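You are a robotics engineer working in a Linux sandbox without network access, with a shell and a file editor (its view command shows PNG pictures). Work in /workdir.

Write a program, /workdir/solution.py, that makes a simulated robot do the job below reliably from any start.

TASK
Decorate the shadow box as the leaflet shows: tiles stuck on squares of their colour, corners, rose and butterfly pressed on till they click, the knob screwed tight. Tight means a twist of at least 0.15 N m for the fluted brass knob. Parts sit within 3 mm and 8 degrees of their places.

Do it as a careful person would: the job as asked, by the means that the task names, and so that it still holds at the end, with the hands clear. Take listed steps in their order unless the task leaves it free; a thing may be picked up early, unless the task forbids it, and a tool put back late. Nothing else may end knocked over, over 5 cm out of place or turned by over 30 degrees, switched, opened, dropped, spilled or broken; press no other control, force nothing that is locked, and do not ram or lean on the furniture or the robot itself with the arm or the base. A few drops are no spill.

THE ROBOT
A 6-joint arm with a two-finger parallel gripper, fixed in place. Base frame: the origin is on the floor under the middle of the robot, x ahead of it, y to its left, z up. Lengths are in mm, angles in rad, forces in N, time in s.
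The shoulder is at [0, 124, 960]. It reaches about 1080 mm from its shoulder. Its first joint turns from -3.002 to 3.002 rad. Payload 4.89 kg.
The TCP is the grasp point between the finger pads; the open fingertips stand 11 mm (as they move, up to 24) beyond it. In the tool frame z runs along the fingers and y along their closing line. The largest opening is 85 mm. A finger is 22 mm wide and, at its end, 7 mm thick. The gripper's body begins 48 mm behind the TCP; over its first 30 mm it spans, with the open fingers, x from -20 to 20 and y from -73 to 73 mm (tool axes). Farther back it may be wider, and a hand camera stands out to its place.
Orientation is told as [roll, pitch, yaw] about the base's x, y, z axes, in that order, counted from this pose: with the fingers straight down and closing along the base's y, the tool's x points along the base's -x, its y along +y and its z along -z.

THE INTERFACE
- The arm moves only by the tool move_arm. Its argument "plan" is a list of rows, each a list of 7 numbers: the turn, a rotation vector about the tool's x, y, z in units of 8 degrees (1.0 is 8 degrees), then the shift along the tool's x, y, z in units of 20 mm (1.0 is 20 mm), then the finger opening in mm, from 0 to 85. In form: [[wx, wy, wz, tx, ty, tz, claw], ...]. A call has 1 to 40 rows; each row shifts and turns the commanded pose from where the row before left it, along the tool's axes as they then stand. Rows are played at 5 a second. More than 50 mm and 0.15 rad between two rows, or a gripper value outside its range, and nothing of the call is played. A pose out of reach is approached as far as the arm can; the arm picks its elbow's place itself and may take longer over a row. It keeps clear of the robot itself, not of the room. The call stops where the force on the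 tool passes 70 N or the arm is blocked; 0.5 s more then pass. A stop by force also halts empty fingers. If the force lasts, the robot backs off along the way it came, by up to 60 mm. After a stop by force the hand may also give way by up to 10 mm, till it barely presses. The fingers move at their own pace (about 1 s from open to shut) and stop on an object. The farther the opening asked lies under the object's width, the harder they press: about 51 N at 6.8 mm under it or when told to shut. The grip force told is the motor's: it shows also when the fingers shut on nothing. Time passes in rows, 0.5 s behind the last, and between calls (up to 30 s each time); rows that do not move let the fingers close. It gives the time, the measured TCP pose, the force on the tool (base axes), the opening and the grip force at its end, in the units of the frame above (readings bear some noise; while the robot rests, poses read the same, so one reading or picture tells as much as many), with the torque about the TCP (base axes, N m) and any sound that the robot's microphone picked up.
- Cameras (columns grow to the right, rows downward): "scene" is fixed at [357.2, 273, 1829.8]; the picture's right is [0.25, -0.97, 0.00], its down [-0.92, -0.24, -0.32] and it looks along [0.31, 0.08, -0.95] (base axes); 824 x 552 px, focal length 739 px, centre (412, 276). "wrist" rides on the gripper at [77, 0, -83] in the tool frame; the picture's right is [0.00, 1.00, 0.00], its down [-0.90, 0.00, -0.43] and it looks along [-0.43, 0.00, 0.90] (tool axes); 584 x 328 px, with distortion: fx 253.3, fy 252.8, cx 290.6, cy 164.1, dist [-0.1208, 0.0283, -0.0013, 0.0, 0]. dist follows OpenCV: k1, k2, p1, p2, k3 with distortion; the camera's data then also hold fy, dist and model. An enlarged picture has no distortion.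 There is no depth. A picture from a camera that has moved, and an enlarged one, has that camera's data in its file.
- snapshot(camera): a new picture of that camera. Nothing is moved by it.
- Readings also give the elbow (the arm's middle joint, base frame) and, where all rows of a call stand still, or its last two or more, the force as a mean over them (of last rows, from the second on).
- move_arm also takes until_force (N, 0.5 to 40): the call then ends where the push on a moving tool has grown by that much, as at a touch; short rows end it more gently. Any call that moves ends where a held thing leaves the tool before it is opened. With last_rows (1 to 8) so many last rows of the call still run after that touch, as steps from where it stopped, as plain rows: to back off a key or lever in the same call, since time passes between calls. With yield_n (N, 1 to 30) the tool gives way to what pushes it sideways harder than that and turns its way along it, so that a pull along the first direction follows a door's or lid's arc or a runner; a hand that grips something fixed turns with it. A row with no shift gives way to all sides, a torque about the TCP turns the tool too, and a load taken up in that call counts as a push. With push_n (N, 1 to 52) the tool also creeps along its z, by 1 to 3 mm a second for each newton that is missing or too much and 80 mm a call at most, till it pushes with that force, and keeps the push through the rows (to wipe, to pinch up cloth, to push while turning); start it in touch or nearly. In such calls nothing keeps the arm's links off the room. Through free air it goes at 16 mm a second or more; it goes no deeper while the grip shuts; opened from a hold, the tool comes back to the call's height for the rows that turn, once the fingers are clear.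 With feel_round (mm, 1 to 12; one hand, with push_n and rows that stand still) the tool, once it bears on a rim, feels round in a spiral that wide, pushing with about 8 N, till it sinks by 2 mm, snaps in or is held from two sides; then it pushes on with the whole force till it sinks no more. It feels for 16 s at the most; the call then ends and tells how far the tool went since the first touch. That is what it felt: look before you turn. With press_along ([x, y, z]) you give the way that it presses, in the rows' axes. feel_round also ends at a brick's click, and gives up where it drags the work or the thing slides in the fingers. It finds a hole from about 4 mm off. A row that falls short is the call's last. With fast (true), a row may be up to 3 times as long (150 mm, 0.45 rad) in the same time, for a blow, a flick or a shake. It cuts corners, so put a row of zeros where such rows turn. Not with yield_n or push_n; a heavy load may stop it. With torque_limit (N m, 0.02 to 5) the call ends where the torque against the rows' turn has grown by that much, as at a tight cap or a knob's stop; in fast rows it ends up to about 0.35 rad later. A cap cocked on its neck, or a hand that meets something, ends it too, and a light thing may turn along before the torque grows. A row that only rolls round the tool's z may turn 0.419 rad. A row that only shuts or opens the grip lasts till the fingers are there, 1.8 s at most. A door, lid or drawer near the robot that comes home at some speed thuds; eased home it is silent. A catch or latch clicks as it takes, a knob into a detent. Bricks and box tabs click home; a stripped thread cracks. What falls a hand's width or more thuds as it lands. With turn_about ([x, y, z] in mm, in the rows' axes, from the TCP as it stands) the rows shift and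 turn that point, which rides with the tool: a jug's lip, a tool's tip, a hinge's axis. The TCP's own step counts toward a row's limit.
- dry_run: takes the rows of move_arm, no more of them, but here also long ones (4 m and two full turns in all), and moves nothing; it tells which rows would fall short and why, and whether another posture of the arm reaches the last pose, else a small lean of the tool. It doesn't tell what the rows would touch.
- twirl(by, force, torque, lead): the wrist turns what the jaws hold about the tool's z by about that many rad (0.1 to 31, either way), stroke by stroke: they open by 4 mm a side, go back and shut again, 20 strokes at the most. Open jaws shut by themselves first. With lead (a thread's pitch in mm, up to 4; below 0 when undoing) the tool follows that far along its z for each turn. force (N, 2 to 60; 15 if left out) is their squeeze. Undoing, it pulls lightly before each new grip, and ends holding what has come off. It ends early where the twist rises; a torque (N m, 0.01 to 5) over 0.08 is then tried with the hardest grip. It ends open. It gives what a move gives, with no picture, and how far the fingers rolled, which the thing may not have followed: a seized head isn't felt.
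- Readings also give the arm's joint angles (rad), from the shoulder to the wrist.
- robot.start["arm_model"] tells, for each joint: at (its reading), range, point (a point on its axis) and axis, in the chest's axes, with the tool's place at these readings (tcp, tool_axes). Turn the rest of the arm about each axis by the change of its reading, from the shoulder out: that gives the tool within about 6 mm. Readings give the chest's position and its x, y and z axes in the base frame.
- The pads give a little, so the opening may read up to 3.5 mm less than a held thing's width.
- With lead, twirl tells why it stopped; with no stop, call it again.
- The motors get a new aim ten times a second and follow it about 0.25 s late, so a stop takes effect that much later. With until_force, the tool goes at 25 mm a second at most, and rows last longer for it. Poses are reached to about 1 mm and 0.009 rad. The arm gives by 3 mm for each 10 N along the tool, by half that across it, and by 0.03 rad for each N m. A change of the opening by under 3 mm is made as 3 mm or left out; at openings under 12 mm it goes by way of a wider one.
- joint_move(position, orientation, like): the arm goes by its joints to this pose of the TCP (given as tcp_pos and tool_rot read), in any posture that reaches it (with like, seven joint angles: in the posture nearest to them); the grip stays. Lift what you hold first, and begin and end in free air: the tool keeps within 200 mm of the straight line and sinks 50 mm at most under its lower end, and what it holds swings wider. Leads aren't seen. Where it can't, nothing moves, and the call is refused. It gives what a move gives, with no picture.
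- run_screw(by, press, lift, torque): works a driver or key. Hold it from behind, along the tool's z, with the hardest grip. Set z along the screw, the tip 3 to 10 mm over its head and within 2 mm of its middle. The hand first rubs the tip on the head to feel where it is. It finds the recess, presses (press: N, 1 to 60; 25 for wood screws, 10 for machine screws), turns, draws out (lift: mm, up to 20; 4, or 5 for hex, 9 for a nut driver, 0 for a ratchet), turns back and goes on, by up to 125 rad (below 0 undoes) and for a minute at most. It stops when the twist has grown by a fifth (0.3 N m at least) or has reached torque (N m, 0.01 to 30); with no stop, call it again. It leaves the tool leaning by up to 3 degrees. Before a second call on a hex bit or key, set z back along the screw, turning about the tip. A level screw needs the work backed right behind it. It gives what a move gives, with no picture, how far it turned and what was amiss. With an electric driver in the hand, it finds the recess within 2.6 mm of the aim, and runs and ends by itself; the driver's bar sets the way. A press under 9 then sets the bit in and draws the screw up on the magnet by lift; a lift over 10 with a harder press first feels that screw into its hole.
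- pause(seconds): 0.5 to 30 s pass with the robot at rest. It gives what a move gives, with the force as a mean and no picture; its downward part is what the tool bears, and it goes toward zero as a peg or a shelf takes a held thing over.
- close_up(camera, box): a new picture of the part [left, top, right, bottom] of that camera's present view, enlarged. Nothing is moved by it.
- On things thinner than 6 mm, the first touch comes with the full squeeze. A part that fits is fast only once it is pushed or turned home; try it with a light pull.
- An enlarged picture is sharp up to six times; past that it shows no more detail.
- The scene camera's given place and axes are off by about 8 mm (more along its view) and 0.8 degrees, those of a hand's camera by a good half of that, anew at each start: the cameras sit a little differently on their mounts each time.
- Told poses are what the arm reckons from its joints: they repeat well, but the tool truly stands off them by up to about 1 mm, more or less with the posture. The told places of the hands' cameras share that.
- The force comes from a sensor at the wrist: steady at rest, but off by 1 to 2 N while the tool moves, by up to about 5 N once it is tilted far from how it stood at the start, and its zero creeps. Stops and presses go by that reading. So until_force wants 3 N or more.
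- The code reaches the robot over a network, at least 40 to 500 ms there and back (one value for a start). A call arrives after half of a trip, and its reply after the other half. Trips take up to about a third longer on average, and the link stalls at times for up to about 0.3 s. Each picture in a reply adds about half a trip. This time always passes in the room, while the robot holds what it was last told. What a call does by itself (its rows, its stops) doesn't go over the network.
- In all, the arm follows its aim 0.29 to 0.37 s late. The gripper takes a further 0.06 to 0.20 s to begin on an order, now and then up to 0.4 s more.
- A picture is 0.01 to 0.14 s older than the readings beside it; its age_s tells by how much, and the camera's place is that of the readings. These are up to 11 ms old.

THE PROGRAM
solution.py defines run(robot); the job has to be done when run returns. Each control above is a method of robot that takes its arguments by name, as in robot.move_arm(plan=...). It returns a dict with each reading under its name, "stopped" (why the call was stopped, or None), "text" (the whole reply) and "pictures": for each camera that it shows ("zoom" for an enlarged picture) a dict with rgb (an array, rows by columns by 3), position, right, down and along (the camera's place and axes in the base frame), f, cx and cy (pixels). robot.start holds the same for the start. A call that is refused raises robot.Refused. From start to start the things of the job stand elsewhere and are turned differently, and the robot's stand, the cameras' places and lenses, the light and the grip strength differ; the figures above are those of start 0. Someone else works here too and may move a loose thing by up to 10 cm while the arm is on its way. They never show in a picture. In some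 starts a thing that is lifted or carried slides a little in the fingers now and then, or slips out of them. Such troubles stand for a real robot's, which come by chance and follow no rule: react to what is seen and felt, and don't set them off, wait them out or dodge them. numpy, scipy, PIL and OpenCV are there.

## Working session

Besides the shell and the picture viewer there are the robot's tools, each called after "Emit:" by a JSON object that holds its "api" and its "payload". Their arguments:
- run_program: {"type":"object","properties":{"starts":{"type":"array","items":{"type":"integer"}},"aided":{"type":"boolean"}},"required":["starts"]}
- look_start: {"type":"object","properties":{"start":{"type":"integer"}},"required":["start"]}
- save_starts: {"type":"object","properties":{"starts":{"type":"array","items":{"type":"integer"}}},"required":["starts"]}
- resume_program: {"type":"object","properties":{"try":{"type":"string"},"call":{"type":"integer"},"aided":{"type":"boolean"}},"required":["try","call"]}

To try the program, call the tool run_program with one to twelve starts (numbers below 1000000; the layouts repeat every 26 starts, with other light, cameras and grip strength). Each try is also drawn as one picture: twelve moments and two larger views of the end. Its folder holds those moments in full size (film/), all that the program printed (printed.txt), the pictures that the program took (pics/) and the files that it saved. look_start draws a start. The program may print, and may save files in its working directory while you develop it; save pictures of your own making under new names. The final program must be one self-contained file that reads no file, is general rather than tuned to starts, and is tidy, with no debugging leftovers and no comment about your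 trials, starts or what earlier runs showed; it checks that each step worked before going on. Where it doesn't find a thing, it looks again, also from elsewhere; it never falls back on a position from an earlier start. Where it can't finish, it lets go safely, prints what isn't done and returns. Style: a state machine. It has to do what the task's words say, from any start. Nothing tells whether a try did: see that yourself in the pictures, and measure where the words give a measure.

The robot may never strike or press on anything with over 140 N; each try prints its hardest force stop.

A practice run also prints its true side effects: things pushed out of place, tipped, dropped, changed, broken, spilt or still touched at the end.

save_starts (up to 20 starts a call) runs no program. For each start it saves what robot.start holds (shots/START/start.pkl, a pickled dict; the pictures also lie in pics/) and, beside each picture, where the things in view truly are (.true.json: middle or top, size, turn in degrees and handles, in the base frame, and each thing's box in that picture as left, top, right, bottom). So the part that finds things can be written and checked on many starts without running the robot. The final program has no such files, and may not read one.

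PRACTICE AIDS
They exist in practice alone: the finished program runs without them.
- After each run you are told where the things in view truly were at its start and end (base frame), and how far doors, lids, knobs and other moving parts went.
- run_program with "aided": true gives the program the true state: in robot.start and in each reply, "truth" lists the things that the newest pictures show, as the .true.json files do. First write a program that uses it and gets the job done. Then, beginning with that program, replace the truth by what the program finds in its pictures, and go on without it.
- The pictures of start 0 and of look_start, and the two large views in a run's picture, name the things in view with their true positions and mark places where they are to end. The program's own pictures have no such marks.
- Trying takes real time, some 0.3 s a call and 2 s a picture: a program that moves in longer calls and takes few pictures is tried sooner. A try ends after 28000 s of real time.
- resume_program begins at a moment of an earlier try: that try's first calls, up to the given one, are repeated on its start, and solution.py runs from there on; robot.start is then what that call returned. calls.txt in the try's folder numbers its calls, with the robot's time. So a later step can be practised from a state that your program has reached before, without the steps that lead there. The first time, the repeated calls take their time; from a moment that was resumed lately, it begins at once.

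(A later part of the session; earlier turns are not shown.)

```bash
cd /workdir && cat dev/taps2.py && cat dev/hook.py && cat dev/t49.py && cat dev/build.sh
```

```text
CAP=7500; TILT=False
_survey=Job.survey
def _s(j):
    r=_survey(j); b=j.bench
    b.places=b.places[:10]; j.unreviewed=[]
    return r
Job.survey=_s
_TOOLS={}
_wrap(Job,'press',lambda r,j:_TOOLS.__setitem__(j.place,inverse(j.bench.box)@j.arm.aim))
_save=lambda j:None
def _light(arm,f,tol=0.5):
    for k in range(12):
        excess=arm.force-f*UP
        if abs(excess[2])<tol: break
        arm.play([shifted(arm.aim,np.clip(0.7*GIVE*excess,(-1,-1,-0.35),(1,1,2)))]*3)
    return k
def _tap(j,tool,how):
    arm=j.arm
    if how=='lean':
        tip=apply(tool,tip_length(0)*UP); opts=[]
        for sg in (1,-1):
            t=tool@frame(axes=rotation((0,0.2*sg,0))); t=shifted(t,tip-apply(t,(-11*sg,0,tip_length(0)))); opts.append(t)
        tool=max(opts,key=arm.kinematics.slack)
    arm.move(shifted(tool,18*UP),step=20); top=None
    for n in range(1,6):
        arm.approach(shifted(tool,3*UP) if top is None else shifted(tool,(top+1.2+0.2*n)*UP)); arm.tare()
        for k in range(26):
            arm.play([shifted(arm.aim,-0.25*UP)]*3)
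            if arm.force[2]>0.9: break
        arm.rest(3); F=arm.force; top=arm.pose[2,3]-tool[2,3]
        arm.play([shifted(arm.aim,8*UP)]*3)
        if F[2]<1.9: break
    z=arm.force[2]; arm.move(shifted(tool,18*UP),step=20)
    return 'top %.1f F %.1f lat %.1f n %d k %d zero %.1f'%(top,F[2],np.hypot(*F[:2]),n,k,z)
def _read(job):
    arm=job.arm; b=job.bench; arm.claw=85; job.eyes.find_box_again(NOTHING); ts={}
    SPY.close_up(camera='wrist',box=[0,0,584,328])
    ts=[t for t in SPY.truth if 'centre' in t]+_truths(job,b.box,[(-103,0),(0,-103)]); tb=[t for t in ts if 'gessoed' in t['name']][0]; box=frame((*tb['centre'][:2],tb['foot_top_z'][0]+36),yaw=np.radians(tb['yaw']))
    return {p:min(np.linalg.norm(apply(box@p.seat,(0,0,4.5))-t['centre']) for t in ts) for p in b.places}
def _tip(job):
    b=job.bench; box=b.box; arm=job.arm; K=arm.kinematics; fixed=Bench(b.desk,shifted(box,-99*UP)).fixed(); opts=[]
    for k in range(2):
        tool=box@frame((103,0,-3),rotation(UP*(k+.5)*np.pi)@np.diag([-1,1,-1])); hinge=box@frame((-127,0,-36)); path=[]
        for a in range(0,61,2):
            p=hinge@frame(axes=rotation((0,-np.radians(a),0)))@inverse(hinge)@tool
            if not job.planner.free(p,fixed,hand_points(48)) or np.linalg.norm((K.links(p)-K.base)[:,:2],axis=1)[:6].min()<190: break
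            path.append(p)
        opts.append((len(path),-abs(K.roll(tool)),path))
    n,_,path=max(opts,key=lambda o:o[:2])
    if n<27: raise RuntimeError('no room')
    tool=path[0]; arm.claw=70; job.hand.carry(shifted(tool,60*UP)); arm.move(tool,step=10); arm.grip(30)
    st=arm.play(path+[path[-1]]*4)
    if not st: arm.play(path[::-1])
    arm.grip(70); arm.move(shifted(arm.aim,60*UP))
    return not st
HOWS=['flat','lean']*2+['none']
def _score(job):
    b=job.bench; arm=job.arm; alive=[p for p in b.places if p.done]; notes={p:('placed','') for p in alive}; rng=np.random.default_rng(int(abs(b.box[0,3])*1000))
    while len(alive)>=3:
        for k in range(3):
            if _tip(job): break
            log('SLIPPED'); _read(job)
        d=_read(job)
        for p in alive: log('TAP',notes[p][0],b.places.index(p),int(d[p]>4.5),'d %.0f'%d[p],notes[p][1])
        alive=[p for p in alive if d[p]<=4.5]
        if time.time()-_T0>CAP-400: break
        arm.grip(0); first=True; last=None
        for p in alive:
            how=rng.choice(HOWS); notes[p]=(how,'')
            if how=='none': continue
            t=b.box@_TOOLS[p]; tool=frame(apply(b.box@p.seat,(9+tip_length(0))*UP),swing(t[:3,2],-UP)@t[:3,:3])
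            if last is None or np.linalg.norm(difference(tool,last)[3:])>0.5: job.hand.carry(shifted(tool,18*UP))
            notes[p]=(how,_tap(job,tool,how)); last=tool

# ---- development hooks
import pickle,time,traceback
np.set_printoptions(precision=2,suppress=True,linewidth=200)
_L=open('log.txt','w')
def log(*a): print(*a,file=_L,flush=True)
_T={}; _T0=time.time(); CAP=5400
class Spy:
    def __init__(s,r): s._r=r; s.start=r.start; s.Refused=r.Refused; s.n=0; s.truth=r.start.get('truth',[]); s.verbose=False
    def __getattr__(s,name):
        def call(**k):
            t0=time.time(); o=getattr(s._r,name)(**k); s.n+=1; _T[name]=_T.get(name,0)+time.time()-t0
            if o.get('pictures'): s.truth=o.get('truth',[])
            opt={a:round(float(b),2) for a,b in k.items() if a not in('plan','camera','box','press_along')}
            extra=[l for l in o['text'].split('\n') if l.split(':')[0] not in ('clock','tcp_pos','tool_rot','ft_force','moment','grip_width','gripper_force','joint angles','elbow','chest position','chest axes','mean force','truth',"joints allow a turn about the tool's z of") and 'picture' not in l and l.strip()]
            if name not in('close_up','snapshot') and (set(opt)-{'until_force'} or (o['stopped'] and 'was asked' not in o['text']) or 'heard' in o['text'].lower() or s.verbose):
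                log(f'   #{s.n} {name}',opt,'z%.1f'%o['tcp_pos'][2],'F',o.get('mean force',o['ft_force']),'M',o['moment'],'w',o['grip_width'],' | '.join(extra)[:300])
            return o
        return call
_FITS=[]
def _pk(p): return dict(told=p.told,pose=p.pose,f=p.f,centre=p.centre,rgb=cv2.imencode('.png',np.uint8(np.clip(p.rgb,0,255)))[1],hidden=np.packbits(p.hidden))
def _wrap(owner,name,after):
    get=(lambda:owner[name]) if isinstance(owner,dict) else (lambda:getattr(owner,name)); f=get()
    def g(*a,**k):
        r=f(*a,**k); after(r,*a,**k); return r
    owner.__setitem__(name,g) if isinstance(owner,dict) else setattr(owner,name,g)
CORNER_UNDER,BUTTERFLY_UNDER,TRIM_UNDER=[k.underside for k in UPTURNED.values()]
_NAMES={id(v):k for k,v in list(globals().items()) if isinstance(v,Shape)}
def _near(p):
    t=min(SPY.truth,key=lambda t:np.linalg.norm(p-t.get('centre',[0,0,0])),default=None)
    return t if t and np.linalg.norm(p-t.get('centre',[0,0,0]))<25 else None
def _vs(shape,pose):
    p=apply(pose,(TILE_SHAPE if shape is TILE_TOP else shape).middle); t=_near(p)
    return ('| truth d %s yaw %.1f tilt %s'%(p-t['centre'],np.degrees(wrap(yaw_of(pose)-np.radians(t['yaw']),np.pi/2 if shape is TILE_TOP else 2*np.pi)),t['tilt']) if t else ''),t
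def _fit(r,shape,views,pose,freedom,*a,**k):
    if len(views)==1:
        d=difference(r[0],pose); R=views[0].picture.tool[:3,:3]; s,t=_vs(shape,r[0]) if shape not in (PIN,DOT) else ('',None)
        log(f'   fit[{len(_FITS)}] #{SPY.n}',_NAMES[id(shape)],'agree %.2f'%r[1],'d(tool)',d[:3]@R,np.degrees(d[3:]@R).round(1),s)
        _FITS.append(dict(shape=_NAMES[id(shape)],pics=[_pk(v.picture) for v in views],guess=pose,pose=r[0],agree=r[1],truth=t,freedom=freedom,colours=views[0].colours))
def _rest(r,kind,views,guess,ground):
    s,t=_vs(kind.shape,r[0]); log(f'   locate[{len(_FITS)}] #{SPY.n}',kind.name,'agree %.2f'%r[1],r[0][:3,3].round(1),'yaw %.0f tilt %.1f'%(np.degrees(yaw_of(r[0])),np.degrees(tilt_of(r[0]))),s)
    _FITS.append(dict(shape=_NAMES[id(kind.face[0])],kind=kind.name,pics=[_pk(v.picture) for v in views],guess=guess,pose=r[0],agree=r[1],truth=t,colours=kind.face[1]))
_wrap(globals(),'fit',_fit); _wrap(globals(),'resting_pose',_rest)
_wrap(View,'__init__',lambda r,s,p,c:setattr(s,'colours',c))
_wrap(Eyes,'survey',lambda r,s,*a,**k:log(f'   survey #{SPY.n}',' '.join('%s(%.0f,%.0f)%.2f'%(p.kind.name[:4],*apply(inverse(s.bench.desk),p.pose[:3,3])[:2],p.score) for p in s.bench.loose)))
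_wrap(globals(),'calibrate',lambda r,v,h:log('   calibrate',len(v),r[0][:3,3],r[1][:3,3],'yaw %.2f rms %.2f'%(np.degrees(yaw_of(r[1])),r[2])))
_wrap(globals(),'find_boards',lambda r,*a,**k:log('   boards %.2f'%r[0],r[1][:3,3],'%.1f'%np.degrees(yaw_of(r[1]))))
_SNAPS={}
def _snap(j):
    b=j.bench; a=j.arm
    _SNAPS[SPY.n]=pickle.dumps(dict(desk=b.desk,box=b.box,colours=[p.kind.colours[0] for p in b.places[:10]],done=[p.done for p in b.places],loose=[(p.kind.name,p.pose,p.score) for p in b.loose],heaps=b.heaps,C=j.eyes.camera.correction,white=j.eyes.camera.white,arm={k:getattr(a,k) for k in('bias','bias_samples','aim','claw')},reply={k:v for k,v in a.reply.items() if k!='pictures'},lens={k:(v if k!='rgb' else v.shape) for k,v in j.eyes.camera.lens.items()}))
def _restore(robot):
    import glob
    r,n=[l.split() for l in open('/workdir/dev/resume.txt') if abs(float([c.split()[1] for c in open(f'/workdir/runs/{l.split()[0]}/calls.txt') if c.split()[0]==l.split()[1]][0])-robot.start['clock'])<3][0]; d=pickle.load(open(glob.glob(f'/workdir/runs/{r}*/data.pkl')[0],'rb')); s=pickle.loads(d['snaps'][int(n)])
    robot.start=dict(d['start'],pictures=dict(wrist=dict(s['lens'],rgb=np.zeros(s['lens']['rgb'])))); robot.n=int(n)
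    j=Job(robot); b=j.bench; b.desk,b.box,b.heaps=s['desk'],s['box'],s['heaps']; b.places=leaflet(s['colours']) if len(s['done'])==18 else leaflet(['pink']*10)[-len(s['done']):]
    for p,x in zip(b.places,s['done']): p.done=x
    b.loose=[Part([k for k in KINDS if k.name==n][0],p,sc) for n,p,sc in s['loose']]
    j.eyes.camera.correction,j.eyes.camera.white=s['C'],s['white']; j.arm.read(s['reply']); j.arm.__dict__.update(s['arm'])
    j.find_box=lambda:State.CHOOSE; j.unreviewed=[p for p in b.places if p.kind.tile]
    return j
def _save(job):
    b=job.bench
    pickle.dump(dict(fits=_FITS,desk=b.desk,box=b.box,C=job.eyes.camera.correction,white=job.eyes.camera.white,heaps=b.heaps,snaps=_SNAPS,start={k:v for k,v in job.robot.start.items() if k!='pictures'}),open('data.pkl','wb'))
def _state(name):
    f=getattr(Job,name)
    def g(s):
        if name=='choose': _snap(s)
        if time.time()-_T0>CAP: raise RuntimeError('real time cap')
        if name not in('choose','check','pick'): log(('' if name=='locate' else '  ')+name.upper(),f'#{SPY.n}',s.part.kind.name if s.part and name=='locate' else '')
        try: return f(s)
        except Exception as e: log('  !!',name,repr(e),'w',s.arm.width); raise
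    setattr(Job,name,g)
for _s in State:
    if _s is not State.DONE: _state(_s.name.lower())
_wrap(Planner,'grasp',lambda r,s,p,pl,*a:r is not None and log('   grasp open',opening_for(p.kind,inverse(r)@p.pose),'lean %.0f tooltilt %.0f roll %.1f slack %.0f'%(np.degrees(lean_of(inverse(r)@p.pose)),180-np.degrees(tilt_of(r)),s.kinematics.roll(r),s.kinematics.slack(r))))
_wrap(Planner,'drag',lambda r,s,p:log('   drag tooltilt %.0f'%(180-np.degrees(tilt_of(r[0]))),r[2],'to',slid(p.pose,*r[1:])[:3,3]))
_wrap(Hand,'take',lambda r,s,*a:log('   took w',s.arm.width,s.held[:3,3]))
_wrap(Hand,'lower_onto',lambda r,s,seat,e=0:log('   put_on',(s.arm.pose@s.held-seat)[:3,3],'F',s.arm.force))
_wrap(Hand,'press_with_fingertips',lambda r,s,*a:log('   press_on %.2f'%r))
_wrap(Arm,'bear',lambda r,s,f:(f>7 or f==STICKING[-1] and s.claw==0) and log('   bear',f,s.force,'z %.1f'%s.pose[2,3]))
def run(robot):
    global SPY,_T0; _T0=time.time()
    SPY=robot=Spy(robot); job=_restore(robot) if robot.start['clock']>1 else Job(robot); t0=time.time()
    try: job.run()
    except Exception: log(traceback.format_exc()); print('crash')
    log('real',time.time()-t0,_T,'cpu',time.process_time()); _save(job)
    try: _score(job)
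    except Exception: log(traceback.format_exc())
def _truths(job,box,spots):
    ts={}
    for xy in spots:
        job.eyes.camera.look(apply(box,(*xy,0)),60)
        for t in SPY.truth:
            if 'centre' in t: ts[(t['name'],*t['centre'])]=t
    return list(ts.values())
def _score(job):
    if 'truth' not in job.robot.start: return
    b=job.bench; arm=job.arm; K=arm.kinematics; box=b.box; arm.claw=85
    arm.move(*job.planner.route(job.planner.vantages(box[:3,3],420)[0]))
    ts=_truths(job,box,[(0,0),(-103,-60),(60,-103),(0,110)]); tb=[t for t in ts if 'gessoed' in t['name']][0]
    box=frame((*tb['centre'][:2],tb['foot_top_z'][0]+36),yaw=yaw_of(box) if abs(wrap(yaw_of(box)-np.radians(tb['yaw'])))<0.0095 else np.radians(tb['yaw'])); out=[]; bad=[]
    for p in b.places:
        s=box@p.seat; m=apply(s,p.kind.shape.middle); c=[t for t in ts if p.kind.name.split()[0] in t['name']]
        t=min(c,key=lambda t:np.linalg.norm(m-t['centre']),default=None)
        if not t: continue
        e=np.linalg.norm(m-t['centre']); y=np.degrees(wrap(yaw_of(s)-np.radians(t['yaw']),2*np.pi/p.kind.symmetry))*(p.kind.symmetry<5)
        out.append('%s %.1f/%.0f/%d'%(p.kind.name[:4],e,y,t['tilt']))
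        if e>2.2 or abs(y)>5 or t['tilt']>3: bad.append(out[-1])
    log('SCORE',' '.join(out)); print('SCORE',bad or 'ok')
    if TILT and not bad and all(p.done for p in b.places): _tilt(job,box)
def _tilt(job,box,tries=3):
    b=job.bench; arm=job.arm; K=arm.kinematics; fixed=Bench(b.desk,shifted(box,-99*UP)).fixed(); opts=[]
    for k in range(2):
      for dx in (0,40):
        tool=box@frame((103,0,-3),rotation(UP*(k+.5)*np.pi)@np.diag([-1,1,-1])); hinge=box@frame((-127,0,-36)); path=[]
        for a in range(0,73,2):
            p=hinge@frame(axes=rotation((0,-np.radians(a),0)))@inverse(hinge)@tool
            if not job.planner.free(p,fixed,hand_points(48)) or np.linalg.norm((K.links(p)-K.base)[:,:2],axis=1)[:6].min()<190: break
            path.append(p)
        opts.append((len(path),-abs(K.roll(tool)),dx,path))
    n,_,_,path=max(opts,key=lambda o:o[:3])
    if n<28: return print('TILT no room',n)
    tool=path[0]; arm.claw=70; job.hand.carry(shifted(tool,60*UP)); arm.move(tool,step=10); arm.grip(30)
    st=arm.play(path+[path[-1]]*4); job.eyes.camera.look(apply(arm.pose,(0,0,40)),400); top=[t['tilt'] for t in SPY.truth if 'gessoed' in t['name']]
    if st:
        print('TILT stopped',st[:60]); arm.grip(70); arm.move(shifted(arm.aim,60*UP)); job.eyes.find_box_again(NOTHING)
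        return tries>1 and _tilt(job,b.box,tries-1)
    arm.play(path[::-1]); arm.grip(70); arm.move(shifted(tool,60*UP)); arm.claw=85
    arm.move(*job.planner.route(job.planner.vantages(box[:3,3],420)[0]))
    ts=_truths(job,box,[(-103,-60),(60,-103),(-103,60)]); tb=[t for t in ts if 'gessoed' in t['name']][0]; box=frame((*tb['centre'][:2],tb['foot_top_z'][0]+36),yaw=np.radians(tb['yaw']))
    print('TILT',top,[round(min(np.linalg.norm(apply(box@p.seat,(0,0,4.5))-t['centre']) for t in ts)) for p in b.places if p.kind.tile])
TILT=True
import glob,sys,numpy as np,collections
rows=[(f.split('/')[1][-3:],l.split()) for p in sys.argv[1:] for f in sorted(glob.glob(f'runs/{p}*/log.txt')) for l in open(f) if l.startswith('TAP ')]
by=collections.defaultdict(list)
for r,w in rows: by[w[1]].append(w)
for h,ws in sorted(by.items()):
    s=f'{h:14s} {sum(w[3]=="1" for w in ws)}/{len(ws)}'
    if len(ws[0])>6:
        a=np.array([[float(x) for x in w[7::2]] for w in ws]); s+='  '+' '.join(f'{k} {m:.1f}±{d:.1f}' for k,m,d in zip(ws[0][6::2],a.mean(0),a.std(0)))
    print(s)
for r,w in rows:
    if w[3]=='1': print(r,*w[1:])
cd /workdir; cat src/*.py dev/hook.py > solution.py; python -m py_compile solution.py && echo built
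```

```bash
cd /workdir && cat src/85_hand.py
```

```text
# ---------------------------------------------------------------- handling

TOUCH = 4.0
DRAGGING = 5.0
TRAILING = 10.0
STICKING = (12.0, TOUCH, TOUCH, TOUCH)  # a firm press beds a tile; the last one is to be light, so as not to rub
CLICKING = (16.0, 30.0, 42.0, 54.0)
TIGHT = 0.25
THREAD_PITCH = 1.0


def squared_up(kind, held):
    """A part's pose in the tool's frame once the pads have centred it, and turned it if it is long."""
    if kind.shape is TRIM_SHAPE:
        held = slid(held, TIP * UP, np.r_[0, 0, 0, -np.arctan(held[1, 0] / held[1, 1]) * held[:3, 2]])
    return shifted(held, (0, -held[1, 3], 0))


class Hand:
    """Takes, carries and fastens one part at a time."""

    def __init__(self, robot, arm, planner):
        self.robot = robot
        self.arm = arm
        self.planner = planner
        self.kind = None
        self.held = None  # the part's pose in the tool's frame

    @property
    def holding(self):
        return self.held is not None and abs(self.arm.width - self.kind.width) < 5

    @property
    def load(self):
        return apply(self.held, self.kind.shape.corners) if self.holding else NOTHING

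    def height_over(self, seat):
        return (self.arm.pose @ self.held)[2, 3] - seat[2, 3]

    def carry(self, tool):
        self.arm.move(*self.planner.route(tool, self.load))

    def reach_for(self, tool, opening):
        self.arm.claw = opening
        self.carry(tool @ frame((0, 0, -HOVER)))
        self.arm.approach(tool @ frame((0, 0, -24)))

    def take(self, kind, tool, pose):
        """Goes the last of the way to a part that lies in this pose, shuts the fingers and lifts."""
        arm = self.arm
        arm.settle(tool @ frame((0, 0, -20)), 0.5)
        if arm.feel(20 * tool[:3, 2], 2 * TOUCH, step=2.5):
            if (tool[:3, 3] - arm.pose[:3, 3]) @ tool[:3, 2] > 3:
                raise Setback(f"the fingers met something on the way to the {kind.name}")
            arm.move(shifted(arm.aim, 0.8 * UP))
        arm.rest()
        self.kind, self.held = kind, squared_up(kind, inverse(arm.pose) @ pose)
        arm.grip(kind.width - 10)
        if not self.holding:
            raise Setback(f"the fingers did not get the {kind.name}")
        self.lift()

    def drag(self, tool, point, step):
        """Sets the shut fingertips on a point of a part and slides it along."""
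        arm = self.arm
        arm.grip(0)
        self.carry(shifted(tool, 20 * UP))
        arm.tare()
        if not arm.feel(-35 * UP, TOUCH, step=1.5):
            raise Setback("the fingertips met nothing")
        arm.rub(point, step, DRAGGING)
        arm.move(self.planner.above(arm.aim, 30), step=6.0)

    def lift(self):
        """Lifts the held part; one that turns out to be fast on the box is left there."""
        arm = self.arm
        if self.planner.bench.over_box(arm.pose[:3, 3]) and arm.feel(12 * UP, TOUCH + max(arm.force[2], 0)):
            self.let_go()
            raise Setback(f"the {self.kind.name} is caught on the box")
        arm.move(self.planner.above(arm.aim, 30), step=10.0)

    def let_go(self, back=HOVER):
        arm = self.arm
        self.held = None
        arm.grip(max(arm.claw, arm.width + 2 * GAP))
        arm.move(self.planner.above(arm.aim @ frame((0, 0, -back)), 0), step=12.0)

    def lay_down(self):
        """Lays the part on level ground and tells its pose there."""
        tool = self.planner.resting_place(self.kind, self.held)
        self.carry(shifted(tool, 35 * UP))
        if not self.arm.feel(-25 * UP, 2 * TOUCH, step=3.0):
            self.arm.feel(-20 * UP, TOUCH, step=1.2)
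        pose = self.arm.pose @ self.held
        if self.kind.underside and tilt_of(pose) < 2:
            pose = self.tip_back(pose)
        self.let_go()
        return pose

    def tip_back(self, pose):
        """Trails a part that stands on end, so that it swivels face up in the fingers; tells how it will lie."""
        foot = min(apply(pose, self.kind.shape.corners), key=lambda corner: corner[2])
        way = 0.7 * (apply(self.arm.pose, TIP * UP) - foot)[2]
        self.arm.rub(foot, np.r_[-way * unit(pose[:2, 2]), 0, 0, 0, 0], TRAILING)
        return slid(pose, foot, np.r_[0, 0, 0, rotation_vector(swing(pose[:3, 2], UP))])

    def put_on(self, seat, entry):
        """Lowers the part over its pin or stud, and feels for the hole if need be."""
        arm = self.arm
        highest = entry - 3 if self.kind is KNOB else 4.5
        self.lower_onto(seat, entry)
        if self.height_over(seat) > highest:
            if "sank" in (arm.rest(push_n=10, feel_round=5) or ""):
                highest += 2
            arm.bear(TOUCH)
        if self.height_over(seat) > highest:
            raise Setback(f"the {self.kind.name} does not go down to its seat")

    def set_tile(self, seat):
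        """Sets a tile on its square, or lifts it again if the touch tells that it has slid along the line of sight."""
        self.lower_onto(seat)
        height, sight = self.height_over(seat), self.held[:3, 3] - MOUNT[:3, 3]
        if height > 6:
            raise Setback(f"the {self.kind.name} does not go down to its square")
        self.held = shifted(self.held, sight * height / sight[2])
        in_place = np.linalg.norm((seat - self.arm.pose @ self.held)[:3, 3]) < 1.9
        if not in_place:
            self.arm.approach(shifted(self.arm.aim, 20 * UP))
        return in_place

    def lower_onto(self, seat, entry=0.0):
        """Lowers the part till it is borne; a mere brush with a pin does not count."""
        arm = self.arm
        tool = seat @ inverse(self.held)
        arm.approach(shifted(tool, (entry + 18) * UP))
        arm.settle(shifted(tool, max(entry + 4, 11) * UP))
        arm.tare()
        arm.heard = ""
        for _ in range(4):
            if not arm.feel(-(self.height_over(seat) + 6) * UP, TOUCH, step=0.9):
                raise Setback(f"the {self.kind.name} met nothing where the box should be")
            arm.rest()
            if arm.force[2] > 2 or self.height_over(seat) < 3:
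                break
        arm.bear(1.5 * TOUCH)

    @property
    def clicked(self):
        return "snap" in self.arm.heard or "click" in self.arm.heard

    def press_home(self):
        """Presses harder and harder, till the last push or a click."""
        for push in CLICKING:
            self.arm.bear(push)
            if self.clicked:
                return
        self.arm.rest(4)

    def press_with_fingertips(self, seat):
        """Presses on the part that was just let go, and tells by how much it then stands too high."""
        arm = self.arm
        arm.grip(0)
        axes = swing(arm.aim[:3, 2], -UP) @ arm.aim[:3, :3]
        tool = frame(apply(seat, (self.kind.shape.height + tip_length(0)) * UP), axes)
        for push in STICKING if self.kind.tile else (TOUCH,):
            arm.approach(shifted(tool, 13 * UP))
            arm.rest(4)
            arm.tare()
            arm.feel(-11 * UP, TOUCH, step=1.5)
            arm.rest()
            arm.bear(push)
            arm.rest(6)
            if self.kind in CLICKS:
                self.press_home()
            excess, light = arm.pose[2, 3] - tool[2, 3], arm.force[2] < TOUCH
            arm.ease_off()
            if light:
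                break
        arm.move(self.planner.above(arm.aim, 20), step=5.0)
        arm.grip(70)
        return excess

    def twirl(self, turns, **options):
        arm = self.arm
        reply = arm.read(self.robot.twirl(by=2 * np.pi * turns, lead=np.sign(turns) * THREAD_PITCH, **options))
        arm.aim, arm.claw = arm.pose, arm.width
        return reply

    def screw(self):
        """Turns the knob down its stud till the twist is there."""
        self.arm.bear(TOUCH / 2)
        for _ in range(5):
            if "rose to the torque" in self.twirl(3, force=20, torque=TIGHT)["text"]:
                return
        raise Setback("the knob does not get tight")

    def screw_again(self, tool):
        """Backs a knob that has jammed off by two turns, and turns it down anew."""
        self.arm.claw = KNOB.width + 2 * GAP
        self.arm.approach(tool)
        self.twirl(-2, force=50)
        self.arm.grip(KNOB.width - 10)
        self.screw()
```

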